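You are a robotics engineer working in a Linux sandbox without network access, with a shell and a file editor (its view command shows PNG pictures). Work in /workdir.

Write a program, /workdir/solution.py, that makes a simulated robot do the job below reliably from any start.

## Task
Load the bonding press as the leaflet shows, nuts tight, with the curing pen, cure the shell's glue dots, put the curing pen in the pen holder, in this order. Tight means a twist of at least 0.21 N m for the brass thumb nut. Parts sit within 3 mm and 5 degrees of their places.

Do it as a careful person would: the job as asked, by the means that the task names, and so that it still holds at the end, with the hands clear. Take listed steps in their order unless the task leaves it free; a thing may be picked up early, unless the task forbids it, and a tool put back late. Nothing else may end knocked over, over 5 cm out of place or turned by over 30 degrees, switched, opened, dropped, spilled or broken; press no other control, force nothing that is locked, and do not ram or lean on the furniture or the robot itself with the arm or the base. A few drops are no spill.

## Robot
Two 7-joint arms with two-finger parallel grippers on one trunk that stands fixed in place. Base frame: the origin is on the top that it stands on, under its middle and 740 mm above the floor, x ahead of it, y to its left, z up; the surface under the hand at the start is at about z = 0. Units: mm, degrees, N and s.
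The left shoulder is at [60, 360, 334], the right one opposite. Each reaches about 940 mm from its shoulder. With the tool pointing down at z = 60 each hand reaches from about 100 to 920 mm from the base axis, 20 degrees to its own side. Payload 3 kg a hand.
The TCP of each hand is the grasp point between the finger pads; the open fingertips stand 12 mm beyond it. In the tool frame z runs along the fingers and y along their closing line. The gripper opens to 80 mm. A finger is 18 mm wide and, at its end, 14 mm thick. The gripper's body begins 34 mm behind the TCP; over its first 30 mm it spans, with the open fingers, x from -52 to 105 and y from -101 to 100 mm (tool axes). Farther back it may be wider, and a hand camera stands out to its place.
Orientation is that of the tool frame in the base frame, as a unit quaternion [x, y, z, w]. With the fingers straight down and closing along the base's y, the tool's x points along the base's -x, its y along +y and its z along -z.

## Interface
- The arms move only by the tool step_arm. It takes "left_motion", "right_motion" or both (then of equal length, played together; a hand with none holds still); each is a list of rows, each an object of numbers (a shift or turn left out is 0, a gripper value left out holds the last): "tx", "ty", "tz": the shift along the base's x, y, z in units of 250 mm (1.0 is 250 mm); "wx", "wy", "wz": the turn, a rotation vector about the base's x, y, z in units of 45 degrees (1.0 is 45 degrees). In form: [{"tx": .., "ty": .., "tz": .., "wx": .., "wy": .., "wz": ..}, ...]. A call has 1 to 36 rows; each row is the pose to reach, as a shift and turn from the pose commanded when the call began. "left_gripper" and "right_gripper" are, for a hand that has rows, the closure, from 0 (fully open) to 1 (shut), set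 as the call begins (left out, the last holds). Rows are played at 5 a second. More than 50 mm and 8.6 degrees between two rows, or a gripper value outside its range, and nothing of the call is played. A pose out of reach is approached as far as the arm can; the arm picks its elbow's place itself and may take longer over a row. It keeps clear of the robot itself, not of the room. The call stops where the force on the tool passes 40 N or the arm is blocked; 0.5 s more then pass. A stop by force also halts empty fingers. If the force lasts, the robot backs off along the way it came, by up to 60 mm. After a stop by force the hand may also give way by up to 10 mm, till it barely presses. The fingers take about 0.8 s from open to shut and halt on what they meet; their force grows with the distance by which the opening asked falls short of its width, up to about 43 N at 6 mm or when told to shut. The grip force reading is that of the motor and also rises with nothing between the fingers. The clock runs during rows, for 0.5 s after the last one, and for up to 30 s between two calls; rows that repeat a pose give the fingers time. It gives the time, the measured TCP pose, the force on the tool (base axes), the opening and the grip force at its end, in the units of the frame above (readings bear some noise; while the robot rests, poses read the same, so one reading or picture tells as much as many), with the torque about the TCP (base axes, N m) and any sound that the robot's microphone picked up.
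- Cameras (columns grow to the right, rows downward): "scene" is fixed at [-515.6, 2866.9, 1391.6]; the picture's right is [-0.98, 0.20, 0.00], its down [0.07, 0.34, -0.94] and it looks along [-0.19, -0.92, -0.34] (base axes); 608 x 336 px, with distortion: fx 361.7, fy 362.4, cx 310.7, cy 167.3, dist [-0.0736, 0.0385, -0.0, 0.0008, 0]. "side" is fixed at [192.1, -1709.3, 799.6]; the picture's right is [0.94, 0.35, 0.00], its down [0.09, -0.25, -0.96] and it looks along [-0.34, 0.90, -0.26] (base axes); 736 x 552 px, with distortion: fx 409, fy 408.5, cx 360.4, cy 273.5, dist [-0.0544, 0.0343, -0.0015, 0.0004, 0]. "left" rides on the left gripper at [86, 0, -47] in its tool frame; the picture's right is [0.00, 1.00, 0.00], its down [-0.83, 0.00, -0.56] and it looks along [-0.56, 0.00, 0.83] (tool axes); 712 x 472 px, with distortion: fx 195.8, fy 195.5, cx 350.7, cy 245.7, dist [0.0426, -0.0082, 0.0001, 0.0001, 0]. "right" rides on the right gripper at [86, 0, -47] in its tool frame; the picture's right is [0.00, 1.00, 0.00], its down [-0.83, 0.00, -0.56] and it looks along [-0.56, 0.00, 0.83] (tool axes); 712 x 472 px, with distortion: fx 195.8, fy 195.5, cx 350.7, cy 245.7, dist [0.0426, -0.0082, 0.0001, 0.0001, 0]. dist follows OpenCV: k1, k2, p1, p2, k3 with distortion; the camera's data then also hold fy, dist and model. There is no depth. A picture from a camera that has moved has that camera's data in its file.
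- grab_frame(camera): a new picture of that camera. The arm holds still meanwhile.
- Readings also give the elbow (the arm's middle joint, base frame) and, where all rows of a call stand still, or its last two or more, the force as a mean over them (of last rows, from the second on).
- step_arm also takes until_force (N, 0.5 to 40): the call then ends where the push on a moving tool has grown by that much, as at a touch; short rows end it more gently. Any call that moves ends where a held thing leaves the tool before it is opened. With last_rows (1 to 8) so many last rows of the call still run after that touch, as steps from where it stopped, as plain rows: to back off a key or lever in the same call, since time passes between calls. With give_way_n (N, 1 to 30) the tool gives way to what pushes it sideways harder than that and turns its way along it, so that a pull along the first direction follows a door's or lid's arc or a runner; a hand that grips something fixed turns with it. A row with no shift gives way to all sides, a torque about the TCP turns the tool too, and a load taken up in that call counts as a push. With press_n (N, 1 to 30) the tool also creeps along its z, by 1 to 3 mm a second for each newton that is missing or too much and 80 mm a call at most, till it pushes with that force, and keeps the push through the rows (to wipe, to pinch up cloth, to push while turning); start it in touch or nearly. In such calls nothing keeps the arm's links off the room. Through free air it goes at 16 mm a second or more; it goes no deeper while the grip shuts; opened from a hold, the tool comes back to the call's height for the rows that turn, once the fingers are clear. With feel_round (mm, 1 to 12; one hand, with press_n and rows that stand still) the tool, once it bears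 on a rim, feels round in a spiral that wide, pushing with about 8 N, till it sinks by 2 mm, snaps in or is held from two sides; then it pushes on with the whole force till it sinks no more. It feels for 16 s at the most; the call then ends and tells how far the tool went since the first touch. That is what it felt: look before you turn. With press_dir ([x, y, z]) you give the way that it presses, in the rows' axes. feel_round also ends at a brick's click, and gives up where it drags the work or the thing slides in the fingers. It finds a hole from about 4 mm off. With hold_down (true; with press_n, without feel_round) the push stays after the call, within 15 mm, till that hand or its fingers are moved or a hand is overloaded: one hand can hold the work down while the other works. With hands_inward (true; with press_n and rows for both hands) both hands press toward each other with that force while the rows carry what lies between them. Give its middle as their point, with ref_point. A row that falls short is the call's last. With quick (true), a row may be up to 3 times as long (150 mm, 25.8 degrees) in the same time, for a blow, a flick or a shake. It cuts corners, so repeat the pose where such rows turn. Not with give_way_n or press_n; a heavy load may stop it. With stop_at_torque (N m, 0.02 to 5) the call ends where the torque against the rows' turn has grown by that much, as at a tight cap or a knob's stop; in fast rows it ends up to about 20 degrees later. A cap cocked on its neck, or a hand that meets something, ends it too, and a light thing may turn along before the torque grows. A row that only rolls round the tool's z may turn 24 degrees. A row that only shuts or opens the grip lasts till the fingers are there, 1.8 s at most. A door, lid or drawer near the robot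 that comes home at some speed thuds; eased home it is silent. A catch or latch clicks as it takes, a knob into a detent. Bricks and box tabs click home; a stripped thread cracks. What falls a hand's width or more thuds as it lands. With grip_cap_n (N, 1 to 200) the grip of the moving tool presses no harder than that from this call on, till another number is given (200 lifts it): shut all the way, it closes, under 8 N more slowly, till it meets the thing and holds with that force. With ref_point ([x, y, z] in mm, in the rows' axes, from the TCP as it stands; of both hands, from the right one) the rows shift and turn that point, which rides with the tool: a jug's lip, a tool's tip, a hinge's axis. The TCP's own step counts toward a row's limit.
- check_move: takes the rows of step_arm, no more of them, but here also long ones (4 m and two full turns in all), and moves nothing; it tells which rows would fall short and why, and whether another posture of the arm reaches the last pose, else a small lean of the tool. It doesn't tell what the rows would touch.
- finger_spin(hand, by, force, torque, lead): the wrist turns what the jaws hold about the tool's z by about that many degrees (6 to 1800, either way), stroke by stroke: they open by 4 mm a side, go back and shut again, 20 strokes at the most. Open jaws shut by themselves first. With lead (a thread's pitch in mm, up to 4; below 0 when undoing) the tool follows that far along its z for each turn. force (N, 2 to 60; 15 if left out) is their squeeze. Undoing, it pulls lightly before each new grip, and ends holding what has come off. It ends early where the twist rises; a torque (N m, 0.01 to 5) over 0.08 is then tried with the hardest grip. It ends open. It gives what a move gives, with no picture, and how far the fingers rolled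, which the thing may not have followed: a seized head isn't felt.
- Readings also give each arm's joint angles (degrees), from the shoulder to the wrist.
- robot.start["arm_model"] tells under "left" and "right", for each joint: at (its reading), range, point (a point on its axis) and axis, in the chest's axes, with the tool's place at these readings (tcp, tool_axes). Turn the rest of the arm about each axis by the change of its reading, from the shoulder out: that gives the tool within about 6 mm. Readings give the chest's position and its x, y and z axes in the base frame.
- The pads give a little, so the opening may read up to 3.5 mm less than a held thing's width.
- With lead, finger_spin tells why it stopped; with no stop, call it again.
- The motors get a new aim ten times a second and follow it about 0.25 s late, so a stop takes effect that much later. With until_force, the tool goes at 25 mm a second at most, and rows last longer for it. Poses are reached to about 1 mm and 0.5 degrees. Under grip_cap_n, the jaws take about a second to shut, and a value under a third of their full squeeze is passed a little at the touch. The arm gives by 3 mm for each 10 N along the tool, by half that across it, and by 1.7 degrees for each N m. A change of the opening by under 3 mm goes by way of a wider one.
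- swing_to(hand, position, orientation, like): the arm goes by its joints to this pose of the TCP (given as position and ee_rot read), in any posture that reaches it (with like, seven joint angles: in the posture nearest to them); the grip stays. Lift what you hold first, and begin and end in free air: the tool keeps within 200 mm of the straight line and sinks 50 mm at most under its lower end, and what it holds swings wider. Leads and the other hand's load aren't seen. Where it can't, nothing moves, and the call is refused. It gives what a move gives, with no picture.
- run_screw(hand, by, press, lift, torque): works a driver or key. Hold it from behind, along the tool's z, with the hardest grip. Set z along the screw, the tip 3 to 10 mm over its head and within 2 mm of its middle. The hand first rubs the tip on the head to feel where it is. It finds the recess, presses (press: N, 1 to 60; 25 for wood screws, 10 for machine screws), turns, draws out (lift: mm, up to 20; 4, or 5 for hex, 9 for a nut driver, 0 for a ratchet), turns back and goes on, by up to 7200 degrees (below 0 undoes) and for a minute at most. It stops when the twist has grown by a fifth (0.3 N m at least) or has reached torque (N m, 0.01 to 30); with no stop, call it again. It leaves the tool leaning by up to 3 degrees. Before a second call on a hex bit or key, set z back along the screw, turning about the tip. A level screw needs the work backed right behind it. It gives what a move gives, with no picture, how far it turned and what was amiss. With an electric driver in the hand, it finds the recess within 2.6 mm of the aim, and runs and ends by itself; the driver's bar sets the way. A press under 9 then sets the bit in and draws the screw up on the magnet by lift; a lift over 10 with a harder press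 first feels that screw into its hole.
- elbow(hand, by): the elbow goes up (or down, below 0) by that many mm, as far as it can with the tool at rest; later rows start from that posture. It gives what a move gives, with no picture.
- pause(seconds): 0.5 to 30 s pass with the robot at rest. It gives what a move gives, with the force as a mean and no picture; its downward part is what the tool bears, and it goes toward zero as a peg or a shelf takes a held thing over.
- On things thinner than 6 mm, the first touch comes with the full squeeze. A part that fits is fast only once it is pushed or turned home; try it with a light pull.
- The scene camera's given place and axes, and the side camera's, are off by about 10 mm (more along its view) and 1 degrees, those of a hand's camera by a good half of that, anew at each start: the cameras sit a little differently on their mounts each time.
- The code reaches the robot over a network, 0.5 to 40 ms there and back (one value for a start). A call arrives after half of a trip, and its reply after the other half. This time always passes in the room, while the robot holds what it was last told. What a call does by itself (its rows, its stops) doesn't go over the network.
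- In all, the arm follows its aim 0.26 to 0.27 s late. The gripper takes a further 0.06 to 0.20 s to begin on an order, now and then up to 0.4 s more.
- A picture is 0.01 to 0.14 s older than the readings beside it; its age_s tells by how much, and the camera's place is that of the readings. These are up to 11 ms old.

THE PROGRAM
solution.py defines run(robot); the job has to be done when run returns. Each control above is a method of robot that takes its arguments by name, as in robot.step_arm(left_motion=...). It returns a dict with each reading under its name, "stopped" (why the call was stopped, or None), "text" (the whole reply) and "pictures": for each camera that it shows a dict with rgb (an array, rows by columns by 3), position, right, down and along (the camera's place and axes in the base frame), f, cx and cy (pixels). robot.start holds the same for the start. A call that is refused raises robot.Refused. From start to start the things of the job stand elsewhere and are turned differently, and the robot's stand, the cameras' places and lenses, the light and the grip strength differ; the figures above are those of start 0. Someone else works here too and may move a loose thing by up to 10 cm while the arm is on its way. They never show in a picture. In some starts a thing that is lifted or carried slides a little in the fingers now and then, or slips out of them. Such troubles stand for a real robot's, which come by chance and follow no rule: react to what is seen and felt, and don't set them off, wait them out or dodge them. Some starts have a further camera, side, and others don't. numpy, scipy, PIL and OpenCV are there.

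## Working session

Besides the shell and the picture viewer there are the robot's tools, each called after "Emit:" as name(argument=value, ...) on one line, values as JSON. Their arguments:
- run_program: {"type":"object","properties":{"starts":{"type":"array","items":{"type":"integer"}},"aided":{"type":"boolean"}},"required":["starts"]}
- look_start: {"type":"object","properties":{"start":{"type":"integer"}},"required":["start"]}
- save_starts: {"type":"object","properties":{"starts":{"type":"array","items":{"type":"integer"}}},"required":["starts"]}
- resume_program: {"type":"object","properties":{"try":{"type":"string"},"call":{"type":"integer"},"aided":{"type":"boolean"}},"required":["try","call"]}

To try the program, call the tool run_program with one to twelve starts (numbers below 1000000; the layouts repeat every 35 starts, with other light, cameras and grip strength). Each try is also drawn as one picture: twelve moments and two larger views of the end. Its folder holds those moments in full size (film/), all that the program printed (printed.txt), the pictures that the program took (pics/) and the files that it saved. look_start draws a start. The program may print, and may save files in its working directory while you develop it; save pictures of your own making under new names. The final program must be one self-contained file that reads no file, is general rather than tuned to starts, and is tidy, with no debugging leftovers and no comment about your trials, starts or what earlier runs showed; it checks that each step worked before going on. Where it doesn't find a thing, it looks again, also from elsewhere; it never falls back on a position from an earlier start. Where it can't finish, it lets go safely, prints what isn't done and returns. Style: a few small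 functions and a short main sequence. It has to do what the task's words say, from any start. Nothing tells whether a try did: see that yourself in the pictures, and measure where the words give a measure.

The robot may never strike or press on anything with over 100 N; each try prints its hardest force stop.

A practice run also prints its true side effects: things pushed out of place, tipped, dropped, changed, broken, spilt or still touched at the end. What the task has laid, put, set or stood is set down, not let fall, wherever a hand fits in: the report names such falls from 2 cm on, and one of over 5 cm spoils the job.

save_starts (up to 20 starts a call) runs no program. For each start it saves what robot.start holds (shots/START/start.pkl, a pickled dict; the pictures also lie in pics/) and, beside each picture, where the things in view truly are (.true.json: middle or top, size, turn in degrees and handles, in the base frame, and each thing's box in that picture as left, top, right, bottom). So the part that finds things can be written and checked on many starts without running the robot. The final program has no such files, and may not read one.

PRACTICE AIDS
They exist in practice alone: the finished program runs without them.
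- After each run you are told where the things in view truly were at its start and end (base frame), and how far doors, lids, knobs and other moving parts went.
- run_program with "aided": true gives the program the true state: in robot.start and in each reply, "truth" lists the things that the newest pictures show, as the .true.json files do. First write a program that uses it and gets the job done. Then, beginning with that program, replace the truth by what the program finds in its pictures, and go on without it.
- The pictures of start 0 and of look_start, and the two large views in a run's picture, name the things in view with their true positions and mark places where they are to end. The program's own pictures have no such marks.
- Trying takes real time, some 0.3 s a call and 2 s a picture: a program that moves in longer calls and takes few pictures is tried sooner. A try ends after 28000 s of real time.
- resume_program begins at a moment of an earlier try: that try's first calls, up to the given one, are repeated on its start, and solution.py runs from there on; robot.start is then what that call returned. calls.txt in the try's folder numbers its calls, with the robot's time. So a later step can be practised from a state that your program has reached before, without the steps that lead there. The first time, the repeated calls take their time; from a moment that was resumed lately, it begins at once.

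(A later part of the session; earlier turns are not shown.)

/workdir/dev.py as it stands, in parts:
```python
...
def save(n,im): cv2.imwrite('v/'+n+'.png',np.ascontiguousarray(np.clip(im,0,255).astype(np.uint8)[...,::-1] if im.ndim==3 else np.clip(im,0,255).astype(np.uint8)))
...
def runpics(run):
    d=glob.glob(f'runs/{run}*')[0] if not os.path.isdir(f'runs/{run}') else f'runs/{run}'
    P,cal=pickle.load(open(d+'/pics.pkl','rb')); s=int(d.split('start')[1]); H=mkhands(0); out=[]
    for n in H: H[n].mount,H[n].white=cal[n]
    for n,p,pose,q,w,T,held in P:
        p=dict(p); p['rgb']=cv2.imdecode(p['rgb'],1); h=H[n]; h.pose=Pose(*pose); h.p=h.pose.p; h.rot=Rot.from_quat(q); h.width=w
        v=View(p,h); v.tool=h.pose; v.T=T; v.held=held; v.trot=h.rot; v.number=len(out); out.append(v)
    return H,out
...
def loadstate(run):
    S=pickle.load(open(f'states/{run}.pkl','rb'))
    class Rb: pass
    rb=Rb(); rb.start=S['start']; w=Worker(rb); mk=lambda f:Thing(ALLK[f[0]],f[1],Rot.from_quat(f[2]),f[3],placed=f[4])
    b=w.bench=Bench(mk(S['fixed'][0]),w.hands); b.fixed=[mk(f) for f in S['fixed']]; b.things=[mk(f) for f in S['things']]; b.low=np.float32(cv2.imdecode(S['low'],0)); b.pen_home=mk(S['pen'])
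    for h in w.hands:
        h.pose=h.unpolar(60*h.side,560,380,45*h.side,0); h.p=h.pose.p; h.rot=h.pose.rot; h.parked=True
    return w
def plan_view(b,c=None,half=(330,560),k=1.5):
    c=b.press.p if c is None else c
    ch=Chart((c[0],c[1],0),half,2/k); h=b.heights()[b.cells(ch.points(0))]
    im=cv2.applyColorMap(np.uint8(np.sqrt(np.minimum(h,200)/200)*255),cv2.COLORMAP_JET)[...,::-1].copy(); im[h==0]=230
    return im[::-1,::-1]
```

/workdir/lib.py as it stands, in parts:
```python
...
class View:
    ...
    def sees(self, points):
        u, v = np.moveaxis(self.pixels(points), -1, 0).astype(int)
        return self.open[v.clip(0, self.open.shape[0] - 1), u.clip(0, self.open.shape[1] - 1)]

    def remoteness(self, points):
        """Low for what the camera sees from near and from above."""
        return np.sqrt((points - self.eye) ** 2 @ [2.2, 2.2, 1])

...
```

Emit:
run_program(starts=[102,105,112,113,114,115,116,117,118,119], aided=true)

```text
start 102: the program ran to its end; ended at 1651 s after 854 calls; force stops 0; side effects: none; picture: runs/053_start102/film.png
truly, at the start (base frame, mm): locating pin middle [376.0, 51.0, 16.0], turned -106.0 degrees; locating pin middle [484.0, 122.0, 16.0], turned 7.0 degrees; grey cover shell middle [93.0, 132.0, 7.0], turned -142.0 degrees; green display middle [430.0, -240.0, 5.0], turned -27.0 degrees; cover glass middle [524.0, 35.0, 2.0], turned -95.0 degrees; black pressure plate middle [249.0, -527.0, 23.0], turned 64.0 degrees; brass thumb nut middle [403.0, -480.0, 7.0], turned -24.0 degrees; brass thumb nut middle [412.0, -337.0, 7.0], turned -20.0 degrees; curing pen middle [390.0, -620.0, 67.0], turned -90.0 degrees; pen holder top [390.0, -620.0, 6.0], turned -90.0 degrees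; leaflet middle [621.0, -279.0, 133.0], turned -85.0 degrees
truly, at the end (base frame, mm): locating pin middle [238.0, -214.0, 70.0], turned -135.0 degrees; locating pin middle [312.0, -214.0, 70.0], turned 64.0 degrees; locating pin middle [312.0, -286.0, 70.0], turned -54.0 degrees; grey cover shell middle [276.0, -250.0, 70.0], turned 91.0 degrees; green display middle [276.0, -250.0, 72.0], turned 91.0 degrees; cover glass middle [276.0, -250.0, 79.0], turned -90.0 degrees; black pressure plate middle [275.0, -250.0, 104.0], turned 90.0 degrees; brass thumb nut middle [275.0, -328.0, 106.0], turned 170.0 degrees; brass thumb nut middle [275.0, -172.0, 106.0], turned -102.0 degrees; curing pen middle [389.0, -619.0, 67.0], turned -91.0 degrees; pen holder top [390.0, -620.0, 6.0], turned -90.0 degrees

start 105: the program ran to its end; ended at 1514 s after 806 calls; force stops 0; side effects: none; picture: runs/053_start105/film.png
truly, at the start (base frame, mm): locating pin middle [364.0, 172.0, 16.0], turned -74.0 degrees; locating pin middle [388.0, 208.0, 16.0], turned 126.0 degrees; locating pin middle [316.0, 431.0, 16.0], turned 7.0 degrees; grey cover shell middle [578.0, 338.0, 7.0], turned 129.0 degrees; green display middle [414.0, 86.0, 5.0], turned 92.0 degrees; cover glass middle [496.0, 326.0, 16.0], turned -93.0 degrees; black pressure plate middle [358.0, -160.0, 23.0], turned -83.0 degrees; brass thumb nut middle [442.0, -109.0, 7.0], turned 150.0 degrees; brass thumb nut middle [385.0, 15.0, 7.0], turned -2.0 degrees; curing pen middle [390.0, -320.0, 67.0], turned -90.0 degrees; pen holder top [390.0, -320.0, 6.0], turned -90.0 degrees; leaflet middle [637.0, 29.0, 133.0], turned -96.0 degrees
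truly, at the end (base frame, mm): locating pin middle [312.0, 86.0, 70.0], turned -164.0 degrees; locating pin middle [311.0, 14.0, 70.0], turned 75.0 degrees; locating pin middle [238.0, 14.0, 70.0], turned -172.0 degrees; grey cover shell middle [275.0, 50.0, 70.0], turned 90.0 degrees; green display middle [275.0, 51.0, 72.0], turned 89.0 degrees; cover glass middle [275.0, 50.0, 79.0], turned -90.0 degrees; black pressure plate middle [275.0, 50.0, 103.0], turned -90.0 degrees; brass thumb nut middle [275.0, -28.0, 106.0], turned -148.0 degrees; curing pen middle [391.0, -320.0, 67.0], turned -90.0 degrees; pen holder top [390.0, -320.0, 6.0], turned -90.0 degrees; green valve middle [385.0, -1020.0, 24.0], turned -90.0 degrees; throttle plate middle [290.0, -1020.0, 6.0], turned -90.0 degrees; blue valve middle [385.0, -1075.0, 24.0], turned -90.0 degrees; throttle plate middle [290.0, -1075.0, 6.0], turned -90.0 degrees
Trying again: the glass slipped out of the fingers
Trying again: the thumb nut is not where it was
Trying again: the thumb nut slipped out of the fingers

start 112: the program ran to its end; ended at 1310 s after 696 calls; force stops 0; side effects: none; picture: runs/053_start112/film.png
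truly, at the start (base frame, mm): locating pin middle [365.0, 60.0, 16.0], turned -136.0 degrees; locating pin middle [341.0, -52.0, 16.0], turned -95.0 degrees; locating pin middle [342.0, 337.0, 16.0], turned 157.0 degrees; grey cover shell middle [344.0, 146.0, 7.0], turned 67.0 degrees; green display middle [584.0, 237.0, 5.0], turned 82.0 degrees; cover glass middle [443.0, 270.0, 16.0], turned -86.0 degrees; black pressure plate middle [264.0, -362.0, 23.0], turned -87.0 degrees; brass thumb nut middle [377.0, -259.0, 7.0], turned -136.0 degrees; brass thumb nut middle [407.0, -204.0, 7.0], turned 117.0 degrees; curing pen middle [390.0, -420.0, 67.0], turned -90.0 degrees; pen holder top [390.0, -420.0, 6.0], turned -90.0 degrees; leaflet middle [624.0, -31.0, 133.0], turned -93.0 degrees
truly, at the end (base frame, mm): locating pin middle [312.0, -14.0, 70.0], turned 165.0 degrees; locating pin middle [238.0, -14.0, 70.0], turned 145.0 degrees; locating pin middle [238.0, -86.0, 70.0], turned 117.0 degrees; locating pin middle [312.0, -86.0, 70.0], turned -112.0 degrees; grey cover shell middle [274.0, -51.0, 70.0], turned 90.0 degrees; green display middle [274.0, -51.0, 72.0], turned 90.0 degrees; cover glass middle [276.0, -50.0, 79.0], turned -90.0 degrees; black pressure plate middle [276.0, -51.0, 103.0], turned 90.0 degrees; brass thumb nut middle [275.0, 28.0, 106.0], turned 11.0 degrees; brass thumb nut middle [275.0, -128.0, 106.0], turned -8.0 degrees; curing pen middle [390.0, -420.0, 67.0], turned -91.0 degrees; pen holder top [390.0, -420.0, 6.0], turned -90.0 degrees
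Trying again: the display is not where it was

start 113: the program ran to its end; ended at 1469 s after 803 calls; force stops 0; side effects: none; picture: runs/053_start113/film.png
truly, at the start (base frame, mm): locating pin middle [387.0, 130.0, 16.0], turned 150.0 degrees; locating pin middle [394.0, 213.0, 16.0], turned 102.0 degrees; locating pin middle [514.0, 457.0, 16.0], turned -94.0 degrees; grey cover shell middle [449.0, 106.0, 7.0], turned 86.0 degrees; green display middle [194.0, 469.0, 5.0], turned 56.0 degrees; cover glass middle [419.0, 377.0, 11.0], turned -89.0 degrees; black pressure plate middle [187.0, -167.0, 23.0], turned 107.0 degrees; brass thumb nut middle [449.0, -26.0, 7.0], turned 174.0 degrees; brass thumb nut middle [461.0, -184.0, 7.0], turned 68.0 degrees; curing pen middle [390.0, -270.0, 67.0], turned -90.0 degrees; pen holder top [390.0, -270.0, 6.0], turned -90.0 degrees; leaflet middle [610.0, 97.0, 133.0], turned -90.0 degrees
truly, at the end (base frame, mm): locating pin middle [312.0, 136.0, 70.0], turned 110.0 degrees; locating pin middle [238.0, 136.0, 70.0], turned -153.0 degrees; locating pin middle [312.0, 64.0, 70.0], turned 121.0 degrees; locating pin middle [238.0, 64.0, 70.0], turned 117.0 degrees; grey cover shell middle [274.0, 100.0, 70.0], turned 90.0 degrees; green display middle [274.0, 101.0, 72.0], turned -90.0 degrees; cover glass middle [276.0, 100.0, 79.0], turned -90.0 degrees; black pressure plate middle [275.0, 100.0, 103.0], turned 90.0 degrees; brass thumb nut middle [275.0, 178.0, 106.0], turned -153.0 degrees; brass thumb nut middle [275.0, 22.0, 106.0], turned -155.0 degrees; curing pen middle [389.0, -270.0, 67.0], turned 40.0 degrees; pen holder top [390.0, -270.0, 6.0], turned -90.0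 degrees; green valve middle [385.0, -970.0, 24.0], turned -90.0 degrees; throttle plate middle [290.0, -970.0, 6.0], turned -90.0 degrees; blue valve middle [385.0, -1025.0, 24.0], turned -90.0 degrees; throttle plate middle [290.0, -1025.0, 6.0], turned -90.0 degrees
Trying again: the curing pen slipped out of the fingers

start 114: the program ran to its end; ended at 879 s after 563 calls; force stops 1, the hardest at 40 N; side effects: none; picture: runs/053_start114/film.png
truly, at the start (base frame, mm): locating pin middle [434.0, 431.0, 16.0], turned 84.0 degrees; locating pin middle [452.0, 219.0, 16.0], turned -155.0 degrees; locating pin middle [566.0, 393.0, 16.0], turned 125.0 degrees; grey cover shell middle [408.0, -127.0, 7.0], turned 4.0 degrees; green display middle [356.0, 309.0, 5.0], turned 80.0 degrees; cover glass middle [434.0, 307.0, 14.0], turned -92.0 degrees; black pressure plate middle [175.0, -180.0, 23.0], turned 74.0 degrees; brass thumb nut middle [395.0, -216.0, 7.0], turned -23.0 degrees; curing pen middle [390.0, -320.0, 67.0], turned -90.0 degrees; pen holder top [390.0, -320.0, 6.0], turned -90.0 degrees; leaflet middle [628.0, 59.0, 133.0], turned -96.0 degrees
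truly, at the end (base frame, mm): locating pin middle [311.0, 86.0, 70.0], turned -163.0 degrees; grey cover shell middle [275.0, 51.0, 71.0], turned 90.0 degrees; green display middle [275.0, 51.0, 72.0], turned 90.0 degrees; cover glass middle [291.0, 50.0, 84.0], turned -90.0 degrees; black pressure plate middle [175.0, -180.0, 23.0], turned 74.0 degrees; curing pen middle [390.0, -320.0, 67.0], turned -90.0 degrees; pen holder top [390.0, -320.0, 6.0], turned -90.0 degrees; green valve middle [385.0, -1020.0, 24.0], turned -90.0 degrees; throttle plate middle [290.0, -1020.0, 6.0], turned -90.0 degrees; blue valve middle [385.0, -1075.0, 24.0], turned -90.0 degrees; throttle plate middle [290.0, -1075.0, 6.0], turned -90.0 degrees
Trying again: the glass slipped out of the fingers
Stopped, since no hand can get at the glass. Not done: loading the glass, loading the pressure plate, tightening the nuts, curing the glue dots and putting the pen back

start 115: the program ran to its end; ended at 1737 s after 894 calls; force stops 2, the hardest at 58 N; side effects: none; picture: runs/053_start115/film.png
truly, at the start (base frame, mm): locating pin middle [478.0, 37.0, 16.0], turned -69.0 degrees; locating pin middle [424.0, 123.0, 16.0], turned -156.0 degrees; locating pin middle [532.0, 324.0, 16.0], turned 7.0 degrees; grey cover shell middle [226.0, 200.0, 7.0], turned -4.0 degrees; green display middle [343.0, 223.0, 5.0], turned 27.0 degrees; cover glass middle [385.0, 325.0, 2.0], turned -73.0 degrees; black pressure plate middle [198.0, -228.0, 23.0], turned -75.0 degrees; brass thumb nut middle [375.0, -146.0, 7.0], turned 84.0 degrees; brass thumb nut middle [436.0, -74.0, 7.0], turned 44.0 degrees; curing pen middle [390.0, -320.0, 67.0], turned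 -90.0 degrees; pen holder top [390.0, -320.0, 6.0], turned -90.0 degrees; leaflet middle [611.0, 70.0, 133.0], turned -87.0 degrees
truly, at the end (base frame, mm): locating pin middle [238.0, 14.0, 70.0], turned -119.0 degrees; locating pin middle [312.0, 14.0, 70.0], turned -55.0 degrees; locating pin middle [312.0, 86.0, 70.0], turned 143.0 degrees; grey cover shell middle [275.0, 50.0, 70.0], turned -90.0 degrees; cover glass middle [274.0, 50.0, 79.0], turned -90.0 degrees; black pressure plate middle [274.0, 51.0, 104.0], turned 90.0 degrees; brass thumb nut middle [275.0, -28.0, 106.0], turned -155.0 degrees; curing pen middle [390.0, -320.0, 67.0], turned -90.0 degrees; pen holder top [390.0, -320.0, 6.0], turned -90.0 degrees; green valve middle [385.0, -1020.0, 24.0], turned -90.0 degrees; throttle plate middle [290.0, -1020.0, 6.0], turned -90.0 degrees; blue valve middle [385.0, -1075.0, 24.0], turned -90.0 degrees; throttle plate middle [290.0, -1075.0, 6.0], turned -90.0 degrees
Trying again: the locating pin slipped out of the fingers
Trying again: the shell slipped out of the fingers

start 116: the program ran to its end; ended at 1507 s after 837 calls; force stops 5, the hardest at 40 N; side effects: none; picture: runs/053_start116/film.png
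truly, at the start (base frame, mm): locating pin middle [351.0, 243.0, 16.0], turned -45.0 degrees; locating pin middle [164.0, 218.0, 16.0], turned -2.0 degrees; locating pin middle [356.0, 107.0, 16.0], turned 109.0 degrees; grey cover shell middle [392.0, -188.0, 7.0], turned 154.0 degrees; green display middle [342.0, 344.0, 5.0], turned -108.0 degrees; cover glass middle [436.0, 228.0, 12.0], turned -72.0 degrees; black pressure plate middle [183.0, -370.0, 23.0], turned -75.0 degrees; brass thumb nut middle [260.0, -231.0, 7.0], turned 136.0 degrees; brass thumb nut middle [158.0, -161.0, 7.0], turned -55.0 degrees; curing pen middle [340.0, -370.0, 67.0], turned -90.0 degrees; pen holder top [340.0, -370.0, 6.0], turned -90.0 degrees; leaflet middle [603.0, -1.0, 133.0], turned -90.0 degrees
truly, at the end (base frame, mm): locating pin middle [188.0, -36.0, 70.0], turned 155.0 degrees; locating pin middle [189.0, 36.0, 70.0], turned 108.0 degrees; grey cover shell middle [225.0, 0.0, 71.0], turned 90.0 degrees; green display middle [225.0, 0.0, 72.0], turned -91.0 degrees; cover glass middle [225.0, 1.0, 79.0], turned -90.0 degrees; black pressure plate middle [210.0, -346.0, 23.0], turned 21.0 degrees; brass thumb nut middle [260.0, -231.0, 7.0], turned 136.0 degrees; brass thumb nut middle [158.0, -161.0, 7.0], turned -55.0 degrees; curing pen middle [340.0, -370.0, 67.0], turned -90.0 degrees; pen holder top [340.0, -370.0, 6.0], turned -90.0 degrees; green valve middle [335.0, -1070.0, 24.0], turned -90.0 degrees; throttle plate middle [240.0, -1070.0, 6.0], turned -90.0 degrees
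Stopped, since no hand can get at the pressure plate. Not done: loading the pressure plate, tightening the nuts, curing the glue dots and putting the pen back

start 117: the program ran to its end; ended at 1890 s after 1055 calls; force stops 1, the hardest at 40 N; side effects: none; picture: runs/053_start117/film.png
truly, at the start (base frame, mm): locating pin middle [478.0, 369.0, 16.0], turned 22.0 degrees; locating pin middle [257.0, 491.0, 16.0], turned -51.0 degrees; locating pin middle [359.0, 63.0, 16.0], turned 5.0 degrees; locating pin middle [264.0, 535.0, 16.0], turned -173.0 degrees; grey cover shell middle [336.0, 268.0, 7.0], turned -63.0 degrees; green display middle [405.0, 556.0, 5.0], turned 116.0 degrees; cover glass middle [341.0, 414.0, 2.0], turned -79.0 degrees; black pressure plate middle [191.0, -136.0, 23.0], turned 124.0 degrees; brass thumb nut middle [141.0, 19.0, 7.0], turned 59.0 degrees; brass thumb nut middle [349.0, -42.0, 7.0], turned 176.0 degrees; curing pen middle [340.0, -220.0, 67.0], turned -90.0 degrees; pen holder top [340.0, -220.0, 6.0], turned -90.0 degrees; leaflet middle [547.0, 129.0, 133.0], turned -90.0 degrees
truly, at the end (base frame, mm): locating pin middle [262.0, 113.0, 70.0], turned -46.0 degrees; locating pin middle [262.0, 186.0, 70.0], turned -101.0 degrees; locating pin middle [188.0, 186.0, 70.0], turned 115.0 degrees; locating pin middle [188.0, 114.0, 70.0], turned 75.0 degrees; grey cover shell middle [226.0, 150.0, 70.0], turned -90.0 degrees; green display middle [226.0, 150.0, 72.0], turned 90.0 degrees; cover glass middle [226.0, 151.0, 79.0], turned 90.0 degrees; black pressure plate middle [225.0, 150.0, 103.0], turned 90.0 degrees; brass thumb nut middle [225.0, 72.0, 106.0], turned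 -61.0 degrees; brass thumb nut middle [225.0, 228.0, 106.0], turned -128.0 degrees; curing pen middle [341.0, -221.0, 67.0], turned 35.0 degrees; pen holder top [340.0, -220.0, 6.0], turned -90.0 degrees; green valve middle [335.0, -920.0, 24.0], turned -90.0 degrees; blue valve middle [335.0, -975.0, 24.0], turned -90.0 degrees; throttle plate middle [240.0, -920.0, 6.0], turned -90.0 degrees; throttle plate middle [240.0, -975.0, 6.0], turned -90.0 degrees
Trying again: the glass is not where it was
Trying again: the left hand could not get to [260. -31.  47.]
Trying again: the curing pen slipped out of the fingers
Trying again: the fallen pen slipped out of the fingers
Trying again: the fallen pen slipped out of the fingers

start 118: the program ran to its end; ended at 1418 s after 735 calls; force stops 1, the hardest at 40 N; side effects: none; picture: runs/053_start118/film.png
truly, at the start (base frame, mm): grey cover shell middle [446.0, 8.0, 7.0], turned 96.0 degrees; green display middle [543.0, 305.0, 5.0], turned -76.0 degrees; cover glass middle [352.0, 219.0, 2.0], turned -78.0 degrees; black pressure plate middle [242.0, -290.0, 23.0], turned -10.0 degrees; brass thumb nut middle [169.0, -178.0, 7.0], turned -82.0 degrees; brass thumb nut middle [444.0, -184.0, 7.0], turned -148.0 degrees; curing pen middle [390.0, -420.0, 67.0], turned -90.0 degrees; pen holder top [390.0, -420.0, 6.0], turned -90.0 degrees; leaflet middle [637.0, -24.0, 133.0], turned -88.0 degrees
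truly, at the end (base frame, mm): locating pin middle [312.0, -14.0, 70.0], turned -77.0 degrees; locating pin middle [312.0, -86.0, 70.0], turned -135.0 degrees; locating pin middle [238.0, -86.0, 70.0], turned -46.0 degrees; locating pin middle [238.0, -14.0, 70.0], turned 100.0 degrees; grey cover shell middle [276.0, -50.0, 70.0], turned 90.0 degrees; cover glass middle [275.0, -50.0, 79.0], turned -90.0 degrees; black pressure plate middle [275.0, -50.0, 103.0], turned -90.0 degrees; brass thumb nut middle [275.0, -128.0, 106.0], turned -143.0 degrees; brass thumb nut middle [275.0, 28.0, 106.0], turned -54.0 degrees; curing pen middle [390.0, -420.0, 67.0], turned -90.0 degrees; pen holder top [390.0, -420.0, 6.0], turned -90.0 degrees
Trying again: the thumb nut is not where it was

start 119: the program ran to its end; ended at 1248 s after 645 calls; force stops 0; side effects: none; picture: runs/053_start119/film.png
truly, at the start (base frame, mm): locating pin middle [417.0, 117.0, 16.0], turned 18.0 degrees; locating pin middle [460.0, 133.0, 16.0], turned -57.0 degrees; grey cover shell middle [375.0, 345.0, 7.0], turned -2.0 degrees; green display middle [444.0, 17.0, 5.0], turned 61.0 degrees; cover glass middle [362.0, 260.0, 2.0], turned -105.0 degrees; black pressure plate middle [293.0, -261.0, 23.0], turned 151.0 degrees; brass thumb nut middle [490.0, -164.0, 7.0], turned -10.0 degrees; brass thumb nut middle [460.0, -312.0, 7.0], turned -50.0 degrees; curing pen middle [390.0, -420.0, 67.0], turned -90.0 degrees; pen holder top [390.0, -420.0, 6.0], turned -90.0 degrees; leaflet middle [643.0, -80.0, 133.0], turned -92.0 degrees
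truly, at the end (base frame, mm): locating pin middle [239.0, -86.0, 70.0], turned -134.0 degrees; locating pin middle [311.0, -14.0, 70.0], turned 82.0 degrees; locating pin middle [312.0, -87.0, 70.0], turned 45.0 degrees; locating pin middle [238.0, -14.0, 70.0], turned -45.0 degrees; grey cover shell middle [275.0, -50.0, 70.0], turned -90.0 degrees; cover glass middle [275.0, -51.0, 79.0], turned -90.0 degrees; black pressure plate middle [275.0, -50.0, 103.0], turned 90.0 degrees; brass thumb nut middle [275.0, -128.0, 106.0], turned -173.0 degrees; curing pen middle [389.0, -420.0, 67.0], turned -91.0 degrees; pen holder top [390.0, -420.0, 6.0], turned -90.0 degrees
```

```bash
cd /workdir; rm -rf src_bak8; cp -r src src_bak8; ./lg 053_start114 'load glass' 200 | grep -v -- '-> \[\] ' | head -70
```

```text
  342 load glass
  342  swap_for <glass [434.7 306.4  12.6] y88.0 t10.6 s0.44 m0.58> <glass [274.9  50.1  77. ] y90.0>
  342  bring_out <glass [434.7 306.4  12.6] y88.0 t10.6 s0.44 m0.58>
  342   move_aside <glass [434.7 306.4  12.6] y88.0 t10.6 s0.44 m0.58> glass [ ]
  342    -> False 
  342   slide <glass [434.7 306.4  12.6] y88.0 t10.6 s0.44 m0.58> [-70.   0.   0.]
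  346     ->  <glass [433.9 306.2  12.6] y87.4 t10.6 s0.44 m0.58>TRUE[434.0, 307.0, 14.0] y-92.0 t12 z[0.0, 29.0]
  351    STOP r (424.3,307.2,29.0 y178 l0) F [-0.6, -0.2, 0.4] 9 :  
  357    -> True 
  357   find_near glass [384.9 306.2  12.6]
  383     -> [<glass [366.  308.7   1.4] y88.5 t3.2 s0.38 m0.53>] 
  383    dark_patches glass [#44 #45 #46]
  383     -> [<glass [344.9 356.2   0. ] y0.0>] 
  404     -> [<glass [365.6 308.7   0.6] y88.3 s0.37 m0.51>] 
  404    ->  KNOWN glass<glass [365.6 308.7   0.6] y88.3 s0.37 m0.51> TRUE ((366.0, 309.0, 2.0), -92.0, 0, (0.0, 4.0))
  404   -> True 
  404  choose <glass [365.6 308.7   0.6] y88.3 s0.37 m0.51> [<glass [274.9  50.1  77. ] y90.0>] [ ]
  415   -> [r w76 (365.6,308.7,13.4 y88 l0)->(274.9,50.0,89.8 y90 l-0)] 
  427    ->  <glass [365.6 308.3   0.6] y88.3 s0.37 m0.51>TRUE[366.0, 309.0, 2.0] y-92.0 t0 z[0.0, 4.0]
  441   ->  width 57.2 force 26.5
  444  STOP r (274.6,49.4,131.7 y90 l-0) F [-0.3, -0.1, -0.7] 12 : the held thing left the tool 
  444  !! load the glass slipped out of the fingers
  445 find_near glass [274.6  49.4 131.7]
  456   -> <glass [274.1  52.3  77. ] y89.8 s0.09 m0.00> off [-0.8  2.2  0. ] TRUE[291.0, 50.0, 84.0] y-90.0 t10 z[77.0, 91.0]
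  467   -> [<glass [291.   50.3  82.9] y89.8 t8.5 s0.50 m0.44> <glass [291.   28.7  81.8] y90.1 t7.7 s0.29 m0.25>] 
  467   -> [<glass [291.   50.3  82.9] y89.8 t8.3 s0.50 m0.66> <glass [291.   64.6  82.5] y89.9 t6.7 s0.32 m0.33>] 
  467  dark_patches glass [#55 #56 #57]
  491  ->  KNOWN glass<glass [290.9  49.9  82.5] y89.6 t8.7 s0.46 m0.00> TRUE ((291.0, 50.0, 84.0), -90.0, 10, (77.0, 91.0))
  491 load glass
  491  swap_for <glass [290.9  49.9  82.5] y89.6 t8.7 s0.46 m0.00> <glass [274.9  50.1  77. ] y90.0>
  491  bring_out <glass [290.9  49.9  82.5] y89.6 t8.7 s0.46 m0.00>
  491   move_aside <glass [290.9  49.9  82.5] y89.6 t8.7 s0.46 m0.00> glass [ ]
  491    -> False 
  491   -> False 
  491  find_near glass [290.9  49.9  82.5]
  503    -> <glass [274.1  51.9  77. ] y90.0 s0.09 m0.00> off [-0.8  1.9  0. ] TRUE[291.0, 50.0, 84.0] y-90.0 t10 z[77.0, 91.0]
  513    -> [<glass [291.1  50.2  82.9] y89.8 t8.2 s0.49 m0.47> <glass [291.1  75.9  82.1] y89.9 t7.7 s0.26 m0.29>] 
  513    -> [<glass [291.1  50.2  82.9] y89.8 t8.2 s0.49 m0.64> <glass [291.1  75.9  82.1] y89.9 t7.6 s0.26 m0.34>] 
  513   dark_patches glass [#65 #66 #67]
  539   ->  KNOWN glass<glass [291.   49.7  82.4] y89.8 t8.9 s0.46 m0.00> TRUE ((291.0, 50.0, 84.0), -90.0, 10, (77.0, 91.0))
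  539  swap_for <glass [291.   49.7  82.4] y89.8 t8.9 s0.46 m0.00> <glass [274.9  50.1  77. ] y90.0>
  539  bring_out <glass [291.   49.7  82.4] y89.8 t8.9 s0.46 m0.00>
  539   move_aside <glass [291.   49.7  82.4] y89.8 t8.9 s0.46 m0.00> glass [ ]
  539    -> False 
  539   -> False 
  539  find_near glass [291.   49.7  82.4]
  551    -> <glass [274.1  52.1  77. ] y90.0 s0.09 m0.00> off [-0.8  2.1  0. ] TRUE[291.0, 50.0, 84.0] y-90.0 t10 z[77.0, 91.0]
  562    -> [<glass [291.1  50.3  82.9] y89.7 t8.8 s0.50 m0.49> <glass [291.   75.9  82.2] y89.9 t7.7 s0.27 m0.30>] 
  562    -> [<glass [291.1  50.3  82.9] y89.7 t8.8 s0.50 m0.66> <glass [291.   75.9  82.8] y89.9 t8.0 s0.27 m0.35>] 
  562   dark_patches glass [#75 #76 #77]
  586   ->  KNOWN glass<glass [291.   49.8  82.6] y89.9 t8.8 s0.48 m0.00> TRUE ((291.0, 50.0, 84.0), -90.0, 10, (77.0, 91.0))
  586  swap_for <glass [291.   49.8  82.6] y89.9 t8.8 s0.48 m0.00> <glass [274.9  50.1  77. ] y90.0>
  586  bring_out <glass [291.   49.8  82.6] y89.9 t8.8 s0.48 m0.00>
  586   move_aside <glass [291.   49.8  82.6] y89.9 t8.8 s0.48 m0.00> glass [ ]
  586    -> False 
  586   -> False 
  586  find_near glass [291.   49.8  82.6]
  598    -> <glass [274.1  51.9  77. ] y90.2 s0.09 m0.00> off [-0.8  1.9  0. ] TRUE[291.0, 50.0, 84.0] y-90.0 t10 z[77.0, 91.0]
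  609    -> [<glass [291.   50.4  83.1] y89.8 t8.8 s0.49 m0.47> <glass [291.1  75.7  82.6] y89.7 t7.9 s0.27 m0.30>] 
  609    -> [<glass [291.   50.6  83. ] y89.7 t8.7 s0.49 m0.64> <glass [291.   64.7  82.5] y89.6 t7.7 s0.31 m0.34>] 
  609   dark_patches glass [#85 #86 #87]
  631   ->  KNOWN glass<glass [290.9  49.8  82.5] y89.8 t8.9 s0.47 m0.00> TRUE ((291.0, 50.0, 84.0), -90.0, 10, (77.0, 91.0))
  631  swap_for <glass [290.9  49.8  82.5] y89.8 t8.9 s0.47 m0.00> <glass [274.9  50.1  77. ] y90.0>
  631  bring_out <glass [290.9  49.8  82.5] y89.8 t8.9 s0.47 m0.00>
  631   move_aside <glass [290.9  49.8  82.5] y89.8 t8.9 s0.47 m0.00> glass [ ]
  631    -> False 
  631   -> False 
  631  find_near glass [290.9  49.8  82.5]
  643    -> <glass [274.1  52.1  77. ] y89.8 s0.10 m0.00> off [-0.8  2.1  0. ] TRUE[291.0, 50.0, 84.0] y-90.0 t10 z[77.0, 91.0]
  654    -> [<glass [291.2  50.3  83. ] y89.9 t9.1 s0.52 m0.51> <glass [291.   27.9  81.9] y89.5 t6.4 s0.31 m0.32>] 
```

```bash
cd /workdir && ./lg 053_start116 'load pressure' 230 | grep -v -- '-> \[\] ' | head -110
```

```text
  464 load pressure plate
  464  choose <plate [ 181.4 -370.5    0. ] y104.5 s0.49 m0.54> [<plate [224.7   0.2  81. ] y89.9>] []
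  464  swap_for <plate [ 181.4 -370.5    0. ] y104.5 s0.49 m0.54> <plate [224.7   0.2  81. ] y89.9>
  464  bring_out <plate [ 181.4 -370.5    0. ] y104.5 s0.49 m0.54>
  464   move_aside <plate [ 181.4 -370.5    0. ] y104.5 s0.49 m0.54> pressure plate [ ]
  464    choose <plate [ 181.4 -370.5    0. ] y104.5 s0.49 m0.54> [<plate [ 380.  -169.8    0. ] y60.0>] [ ]
  490    -> False 
  490   slide <plate [ 181.4 -370.5    0. ] y104.5 s0.49 m0.54> [10.4 38.6  0. ]
  529     ->  <plate [ 182.  -370.1    0. ] y104.5 s0.49 m0.54>TRUE[183.0, -370.0, 23.0] y-75.0 t0 z[0.0, 45.0]
  534    STOP r (201.9,-445.6,32.9 y-45 l45) F [0.6, 0.0, -1.0] 10 :  
  538    -> True 
  538   find_near pressure plate [ 189.2 -343.1    0. ]
  572     -> [<plate [ 174.1 -352.9    0. ] y127.0 s0.49 m0.56> <plate [ 119.9 -280.9    0. ] y126.8 s0.25 m0.25>] 
  572    dark_patches pressure plate [#59 #60 #61]
  572     -> [<plate [ 207.2 -437.1    0. ] y0.0>] 
  614     -> [<plate [ 173.8 -353.1    0. ] y127.0 s0.61 m0.57>] 
  614    ->  KNOWN pressure_plate<plate [ 173.8 -353.1    0. ] y127.0 s0.61 m0.00> TRUE ((174.0, -353.0, 23.0), -53.0, 0, (0.0, 45.0))
  614   -> True 
  614  choose <plate [ 173.8 -353.1    0. ] y127.0 s0.61 m0.00> [<plate [224.7   0.2  81. ] y89.9>] []
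  614  swap_for <plate [ 173.8 -353.1    0. ] y127.0 s0.61 m0.00> <plate [224.7   0.2  81. ] y89.9>
  614  bring_out <plate [ 173.8 -353.1    0. ] y127.0 s0.61 m0.00>
  614   move_aside <plate [ 173.8 -353.1    0. ] y127.0 s0.61 m0.00> pressure plate [ ]
  614    choose <plate [ 173.8 -353.1    0. ] y127.0 s0.61 m0.00> [<plate [ 380.  -169.8    0. ] y150.0>] [ ]
  642    -> False 
  642   slide <plate [ 173.8 -353.1    0. ] y127.0 s0.61 m0.00> [20.  34.6  0. ]
  680     ->  <plate [ 174.1 -352.3    0. ] y126.9 s0.61 m0.00>TRUE[174.0, -353.0, 23.0] y-53.0 t0 z[0.0, 45.0]
  685    STOP l (215.0,-415.5,32.6 y30 l20) F [-0.5, 0.6, 1.4] 10 :  
  690    -> True 
  690   find_near pressure plate [ 188.1 -328.1    0. ]
  716     -> [<plate [ 173.5 -348.7    0. ] y159.5 s0.51 m0.48> <plate [ 257.8 -380.3    0. ] y159.5 s0.30 m0.26>] 
  716    dark_patches pressure plate [#65 #66 #67]
  716     -> [<plate [ 244.1 -400.1    0. ] y0.0>] 
  742     -> [<plate [ 173.5 -348.7    0. ] y159.5 s0.54 m0.44>] 
  742    ->  KNOWN pressure_plate<plate [ 173.5 -348.7    0. ] y159.5 s0.54 m0.00> TRUE ((174.0, -349.0, 23.0), -20.0, 0, (0.0, 45.0))
  742   -> True 
  742  choose <plate [ 173.5 -348.7    0. ] y159.5 s0.54 m0.00> [<plate [224.7   0.2  81. ] y89.9>] []
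  742  swap_for <plate [ 173.5 -348.7    0. ] y159.5 s0.54 m0.00> <plate [224.7   0.2  81. ] y89.9>
  742  bring_out <plate [ 173.5 -348.7    0. ] y159.5 s0.54 m0.00>
  742   move_aside <plate [ 173.5 -348.7    0. ] y159.5 s0.54 m0.00> pressure plate [ ]
  742    choose <plate [ 173.5 -348.7    0. ] y159.5 s0.54 m0.00> [<plate [340.  490.2   0. ] y0.0>] [ ]
  768    -> False 
  768   slide <plate [ 173.5 -348.7    0. ] y159.5 s0.54 m0.00> [25.9 96.6  0. ]
  804     ->  <plate [ 173.5 -348.9    0. ] y159.5 s0.54 m0.00>TRUE[174.0, -349.0, 23.0] y-20.0 t0 z[0.0, 45.0]
  811    STOP l (202.6,-364.1,54.0 y-155 l-20) F [0.1, 1.1, 0.4] 2 :  
  819    -> True 
  819   find_near pressure plate [ 191.6 -281.2    0. ]
  846     -> [<plate [ 177.7 -340.9    0. ] y169.0 s0.53 m0.51> <plate [ 266.3 -358.2    0. ] y168.8 s0.30 m0.31>] 
  846    dark_patches pressure plate [#71 #72 #73]
  846     -> [<plate [ 257.6 -381.2    0. ] y0.0>] 
  872     -> [<plate [ 177.7 -341.2    0. ] y169.0 s0.56 m0.50>] 
  872    ->  KNOWN pressure_plate<plate [ 177.7 -341.2    0. ] y169.0 s0.56 m0.00> TRUE ((178.0, -341.0, 23.0), -11.0, 0, (0.0, 45.0))
  872   -> True 
  872  choose <plate [ 177.7 -341.2    0. ] y169.0 s0.56 m0.00> [<plate [224.7   0.2  81. ] y89.9>] []
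  872  swap_for <plate [ 177.7 -341.2    0. ] y169.0 s0.56 m0.00> <plate [224.7   0.2  81. ] y89.9>
  872  bring_out <plate [ 177.7 -341.2    0. ] y169.0 s0.56 m0.00>
  872   move_aside <plate [ 177.7 -341.2    0. ] y169.0 s0.56 m0.00> pressure plate [ ]
  872    choose <plate [ 177.7 -341.2    0. ] y169.0 s0.56 m0.00> [<plate [340.  490.2   0. ] y0.0>] [ ]
  900    -> False 
  900   slide <plate [ 177.7 -341.2    0. ] y169.0 s0.56 m0.00> [70.7 70.7  0. ]
  936     ->  <plate [ 177.6 -341.     0. ] y169.0 s0.56 m0.00>TRUE[178.0, -341.0, 23.0] y-11.0 t0 z[0.0, 45.0]
  941    STOP l (257.3,-327.8,31.7 y-26 l10) F [0.7, -0.1, -0.1] 10 :  
  948    -> True 
  948   find_near pressure plate [ 227.1 -291.5    0. ]
  974     -> [<plate [ 209.8 -348.5    0. ] y20.6 s0.62 m0.52>] 
  974    dark_patches pressure plate [#77 #78 #79]
  974     -> [<plate [ 277.1 -301.5    0. ] y0.0>] 
 1004     -> [<plate [ 209.6 -348.8    0. ] y20.6 s0.57 m0.39>] 
 1004    ->  KNOWN pressure_plate<plate [ 209.6 -348.8    0. ] y20.6 s0.57 m0.39> TRUE ((210.0, -349.0, 23.0), 21.0, 0, (0.0, 45.0))
 1004   -> True 
 1004  choose <plate [ 209.6 -348.8    0. ] y20.6 s0.57 m0.39> [<plate [224.7   0.2  81. ] y89.9>] []
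 1004  swap_for <plate [ 209.6 -348.8    0. ] y20.6 s0.57 m0.39> <plate [224.7   0.2  81. ] y89.9>
 1004  bring_out <plate [ 209.6 -348.8    0. ] y20.6 s0.57 m0.39>
 1004   move_aside <plate [ 209.6 -348.8    0. ] y20.6 s0.57 m0.39> pressure plate [ ]
 1004    choose <plate [ 209.6 -348.8    0. ] y20.6 s0.57 m0.39> [<plate [340.  490.2   0. ] y0.0>] [ ]
 1004    -> False 
 1004   slide <plate [ 209.6 -348.8    0. ] y20.6 s0.57 m0.39> [49.5 49.5  0. ]
 1058     ->  <plate [ 210.  -348.4    0. ] y20.6 s0.57 m0.39>TRUE[210.0, -349.0, 23.0] y21.0 t0 z[0.0, 45.0]
 1064    STOP l (280.3,-323.4,30.2 y-77 l-0) F [0.7, -0.1, 2.2] 10 :  
 1071    -> True 
 1071   find_near pressure plate [ 244.6 -313.8    0. ]
 1097     -> [<plate [ 210.  -348.1    0. ] y20.6 s0.63 m0.55> <plate [ 294.1 -316.3    0. ] y20.6 s0.29 m0.22>] 
 1097    dark_patches pressure plate [#84 #85 #86]
 1097     -> [<plate [ 280.6 -299.8    0. ] y0.0>] 
 1127     -> [<plate [ 209.6 -348.3    0. ] y20.8 s0.57 m0.41>] 
 1127    ->  KNOWN pressure_plate<plate [ 209.6 -348.3    0. ] y20.8 s0.57 m0.41> TRUE ((210.0, -348.0, 23.0), 21.0, 0, (0.0, 45.0))
 1127   -> True 
 1127  choose <plate [ 209.6 -348.3    0. ] y20.8 s0.57 m0.41> [<plate [224.7   0.2  81. ] y89.9>] []
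 1127  swap_for <plate [ 209.6 -348.3    0. ] y20.8 s0.57 m0.41> <plate [224.7   0.2  81. ] y89.9>
 1127  bring_out <plate [ 209.6 -348.3    0. ] y20.8 s0.57 m0.41>
 1127   move_aside <plate [ 209.6 -348.3    0. ] y20.8 s0.57 m0.41> pressure plate [ ]
 1127    choose <plate [ 209.6 -348.3    0. ] y20.8 s0.57 m0.41> [<plate [340.  490.2   0. ] y0.0>] [ ]
 1127    -> False 
 1127   slide <plate [ 209.6 -348.3    0. ] y20.8 s0.57 m0.41> [112.6  65.    0. ]
 1176     ->  <plate [ 209.6 -348.4    0. ] y20.7 s0.57 m0.41>TRUE[210.0, -348.0, 23.0] y21.0 t0 z[0.0, 45.0]
 1181    STOP l (278.4,-321.8,30.4 y-77 l0) F [-0.8, 0.0, 1.1] 10 :  
 1186    STOP l (328.3,-293.2,12.5 y-76 l0) F [1.9, -0.4, 1.2] 21 : the force on the tool passed its limit at 40 N (the readings are from after the stop) 
 1187    -> True 
 1187   find_near pressure plate [ 288.4 -302.9    0. ]
 1214     -> [<plate [ 209.6 -348.1    0. ] y20.6 s0.68 m0.51> <plate [ 293.9 -316.4    0. ] y20.6 s0.31 m0.25>] 
 1214    dark_patches pressure plate [#91 #92 #93]
 1214     -> [<plate [ 282.4 -298.9    0. ] y0.0>] 
 1243     -> [<plate [ 209.8 -348.1    0. ] y20.6 s0.57 m0.41>] 
 1243    ->  KNOWN pressure_plate<plate [ 209.8 -348.1    0. ] y20.6 s0.57 m0.41> TRUE ((210.0, -348.0, 23.0), 21.0, 0, (0.0, 45.0))
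 1243   -> True 
 1243  choose <plate [ 209.8 -348.1    0. ] y20.6 s0.57 m0.41> [<plate [224.7   0.2  81. ] y89.9>] []
 1243  swap_for <plate [ 209.8 -348.1    0. ] y20.6 s0.57 m0.41> <plate [224.7   0.2  81. ] y89.9>
 1243  bring_out <plate [ 209.8 -348.1    0. ] y20.6 s0.57 m0.41>
 1243   move_aside <plate [ 209.8 -348.1    0. ] y20.6 s0.57 m0.41> pressure plate [ ]
 1243    choose <plate [ 209.8 -348.1    0. ] y20.6 s0.57 m0.41> [<plate [340.  490.2   0. ] y0.0>] [ ]
 1243    -> False 
```

```bash
cd /workdir && ls runs | grep -E 'start(11|46|81|116)$'; for r in $(ls runs | grep -E 'start(11|46|81)$'); do echo == $r; [ -f runs/$r/log.txt ] && ./lg $r 'load pressure' 200 | grep -v -- '-> \[\] ' | head -14; done; grep -l "LAYOUT 11\|layout 11" runs/*/log.txt runs/*/printed.txt 2>/dev/null; cat h_dry.py h_multi.py
```

```text
017_start11
029_start11
040_start46
046_start81
053_start116
== 017_start11
== 029_start11
  474 load pressure plate
  474  choose <plate [ 182.4 -371.     0. ] y104.5 s0.55 m0.48> [<plate [225.1  -0.3  81. ] y90.0>] []
  474  choose <plate [ 182.4 -371.     0. ] y104.5 s0.55 m0.48> [<plate [ 380.  -170.2    0. ] y0.0>] [ ]
  474  slide <plate [ 182.4 -371.     0. ] y104.5 s0.55 m0.48> [ 105.  -181.9    0. ]
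  487    ->  <plate [ 182.5 -370.6    0. ] y104.5 s0.55 m0.48>TRUE[182.0, -371.0, 23.0] y-76.0 t0 z[0.0, 45.0]
  492   STOP r (203.5,-447.1,32.9 y-35 l45) F [0.9, -0.7, 2.5] 11 :  
  506   -> True 
  506  find_near pressure plate [ 256.  -497.9    0. ]
  516    -> [<plate [ 277.7 -532.9    0. ] y104.0 s0.60 m0.61>] 
  516  choose <plate [ 277.7 -532.9    0. ] y104.0 s0.60 m0.61> [<plate [225.1  -0.3  81. ] y90.0>] []
  516   -> [r w52 (277.7,-532.9,38.0 y14 l20)->(225.1,-0.3,119.0 y75 l20)] 
  523    ->  <plate [ 278.1 -532.4    0. ] y104.0 s0.60 m0.61>TRUE[278.0, -532.0, 23.0] y-76.0 t0 z[0.0, 45.0]
  536   ->  width 31.9
  538  STOP r (323.4,-489.6,183.9 y12 l20) F [-0.2, 0.9, 0.2] 7 : the held thing left the tool 
== 040_start46
== 046_start81
  935 load pressure plate
  935  choose <plate [ 182.4 -371.     0. ] y104.3 s0.59 m0.58> [<plate [225.1  -0.2  81. ] y90.0>] []
  935  bring_out <plate [ 182.4 -371.     0. ] y104.3 s0.59 m0.58>
  935   move_aside <plate [ 182.4 -371.     0. ] y104.3 s0.59 m0.58> pressure plate [ ]
  935    choose <plate [ 182.4 -371.     0. ] y104.3 s0.59 m0.58> [<plate [390.  109.8   0. ] y90.0>] [ ]
  961    -> False 
  961   slide <plate [ 182.4 -371.     0. ] y104.3 s0.59 m0.58> [10.4 38.6  0. ]
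  996     ->  <plate [ 182.8 -371.1    0. ] y104.3 s0.59 m0.58>TRUE[182.0, -371.0, 23.0] y-76.0 t0 z[0.0, 45.0]
 1001    STOP r (178.5,-335.6,34.7 y14 l55) F [0.7, 0.9, -0.5] 9 :  
 1006    -> True 
 1006   find_near pressure plate [ 190.  -344.1    0. ]
 1014     -> [<plate [ 183.  -366.6    0. ] y103.7 s0.66 m0.63> <plate [ 204.4 -454.1    0. ] y103.7 s0.34 m0.30>] 
 1033     -> [<plate [ 182.8 -366.8    0. ] y103.8 s0.44 m0.36>] 
 1033    ->  KNOWN pressure_plate<plate [ 182.8 -366.8    0. ] y103.8 s0.44 m0.36> TRUE ((183.0, -366.0, 23.0), -76.0, 0, (0.0, 45.0))
runs/036_start33/log.txt
# ---- dry planning after the survey
def state(w):
    b = w.bench; f = lambda t: (t.kind.name, t.p, t.rot.as_quat(), t.score, t.placed)
    return dict(fixed=[f(t) for t in b.fixed], things=[f(t) for t in b.things], low=cv2.imencode('.png', np.uint8(b.low))[1], pen=f(b.pen_home), model=w.robot.start['arm_model'], chest=w.robot.start['chest position'], start={k: v for k, v in w.robot.start.items() if k != 'pictures'})
CHECKS = []
def dry(w):
    pickle.dump(state(w), open('state.pkl', 'wb')); prepare(w); plan_all(w)
NOTES = []
def prepare(w):
    for h in w.hands:
        if not h.parked: w.park(h)
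    nop = lambda *a, **k: True
    Hand.follow = Hand.step = Hand.settle = Hand.look = Worker.fly = Worker.recheck = nop
    def allows(w, hand, poses):
        poses = poses if len(poses) <= 36 else [poses[int(k)] for k in np.linspace(0, len(poses) - 1, 36)]
        try: text = w.robot.check_move(**{hand.name + '_motion': hand.rows(poses)})['text']
        except w.robot.Refused as e: text = 'REFUSED ' + str(e)
        ok = 'every row is in reach' in text
        CHECKS.append((hand.name, hand.joints, [tuple(p) for p in poses], text))
        return ok
    Worker.allows = allows
    def take(w, g): w.bench.things.remove(g.thing); g.hand.held = g.hold.load(g.thing, g.take); g.hand.grip = g
    def set_down(w, h, goal): w.bench.things.append(goal); h.held = None
    def find_again(w, t, shift=0): t.p = at_height(t.p + shift / .7, 0); t.rot = turn(t.yaw)
    Worker.take, Worker.set_down, Worker.find_again = take, set_down, find_again
    _bo = Worker.bring_out
    def bo(w, t):
        if NOTES[-2:] == ['no:' + t.kind.name.split()[-1]] * 2: raise GiveUp('x')
        p = t.p; r = _bo(w, t); NOTES.append(('no:' if not r else 'slide:' if t in w.bench.things else 'out:') + t.kind.name.split()[-1] + (str(round(gap(p, t.p))) if r and t in w.bench.things else '')); return r
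    Worker.bring_out = bo
def plan_all(w):
    b = w.bench; notes = NOTES; notes.clear(); CHECKS.clear(); t0 = time.process_time()
    for t in b.things:
        ts = [x for P in PICS for x in P[5] if x['name'] == TN[t.kind.name]]
        if ts:
            x = min(ts, key=lambda x: gap(x['centre'], t.p))
            if gap(x['centre'], t.p) > 3 or (x['tilt'] > 45) != bool(t.kind.then): notes.append(f"WRONG {brief(t)} {x['centre']} t{x['tilt']}")
            elif t.kind.then: notes.append('lying')
    for kind in PIN, SHELL, DISPLAY, GLASS, PLATE, NUT:
        while seats := b.seats(kind):
            try:
                g = w.pick_for(seats); w.set_down(g.hand, g.goal)
                m = Room(b, [g.goal])(g.take, g.hold.wide)
                if m < 2: notes.append(f'tight:{kind.name.split()[-1]}')
            except (GiveUp, Trouble, AttributeError) as e:
                if b.loose(kind):
                    t = min(b.loose(kind), key=lambda thing: (thing.kind is kind, gap(thing.p, b.press.p))); b.things.remove(t); notes.append('FAIL ' + brief(t))
                else: notes.append('MISSING ' + kind.name)
                b.things.append(seats[0])
    for nut in b.placed(NUT):
        if not w.choose(nut, [nut], HOLDS[NUT]): notes.append('FAIL turn')
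    for dot in DOTS:
        if not w.views_of(b.press.point([*dot, SHELL_RIM]), 125, (0,), STRAIGHT_DOWN): notes.append('FAIL dot view')
    spots = [Thing(PEN, b.press.point([*dot, NUT_SEAT + 10]), turn(0)) for dot in DOTS]
    spots.sort(key=lambda spot: -abs(spot.p[1]) + spot.p[0])
    try:
        h = w.pick_for(spots[:1]).hand
        for s in spots + b.seats(PEN):
            if not w.aim(h, s): notes.append('FAIL pen aim')
    except GiveUp: notes.append('FAIL pen')
    for h in w.hands: h.held = None
    print(getattr(w, 'tag', ''), *notes, len(CHECKS), f'{time.process_time() - t0:.0f}s', flush=True); say(*notes)
    pickle.dump(CHECKS, open(f"checks{getattr(w, 'tag', '')}.pkl", 'wb'))
STEPS[1:] = [('dry', dry)]

import json
def multi(w):
    prepare(w); K = {k.name: k for k in globals().values() if isinstance(k, Kind)}
    mk = lambda f: Thing(K[f[0]], f[1], Rot.from_quat(f[2]), f[3], placed=f[4])
    import os
    for s in json.load(open('/workdir/states/todo.json')):
        try: os.mkdir(f'/workdir/states/lock{s}')
        except FileExistsError: continue
        S = pickle.load(open(f'/workdir/states/{s}.pkl', 'rb')); say('LAYOUT', s)
        b = w.bench = Bench(mk(S['fixed'][0]), w.hands); b.fixed = [mk(f) for f in S['fixed']]; b.things = [mk(f) for f in S['things']]
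        b.low = np.float32(cv2.imdecode(S['low'], 0)); b.pen_home = mk(S['pen']); w.tag = s; w.awkward = []
        plan_all(w)
def up(w):
    for h in w.hands: h.follow([h.pose.at_height(380)])
STEPS[:] = [('up', up), ('multi', multi)]
```

```bash
cd /workdir && python -u - <<'E'
from dev import *
H,V=runpics('053_start116'); p=np.array([183,-370,20.])
vs=sorted([v for v in V[:30] if v.sees(p)],key=lambda v:v.remoteness(p))[:2]
w=loadstate(11)
pv=plan_view(w.bench,(330,-100),(310,520),1.4)
a=np.hstack([v.rgb for v in vs]); pv=cv2.copyMakeBorder(pv,0,0,0,a.shape[1]-pv.shape[1],cv2.BORDER_CONSTANT)
save('a',np.vstack([a,pv]))
E
```

```text
(no output)
```

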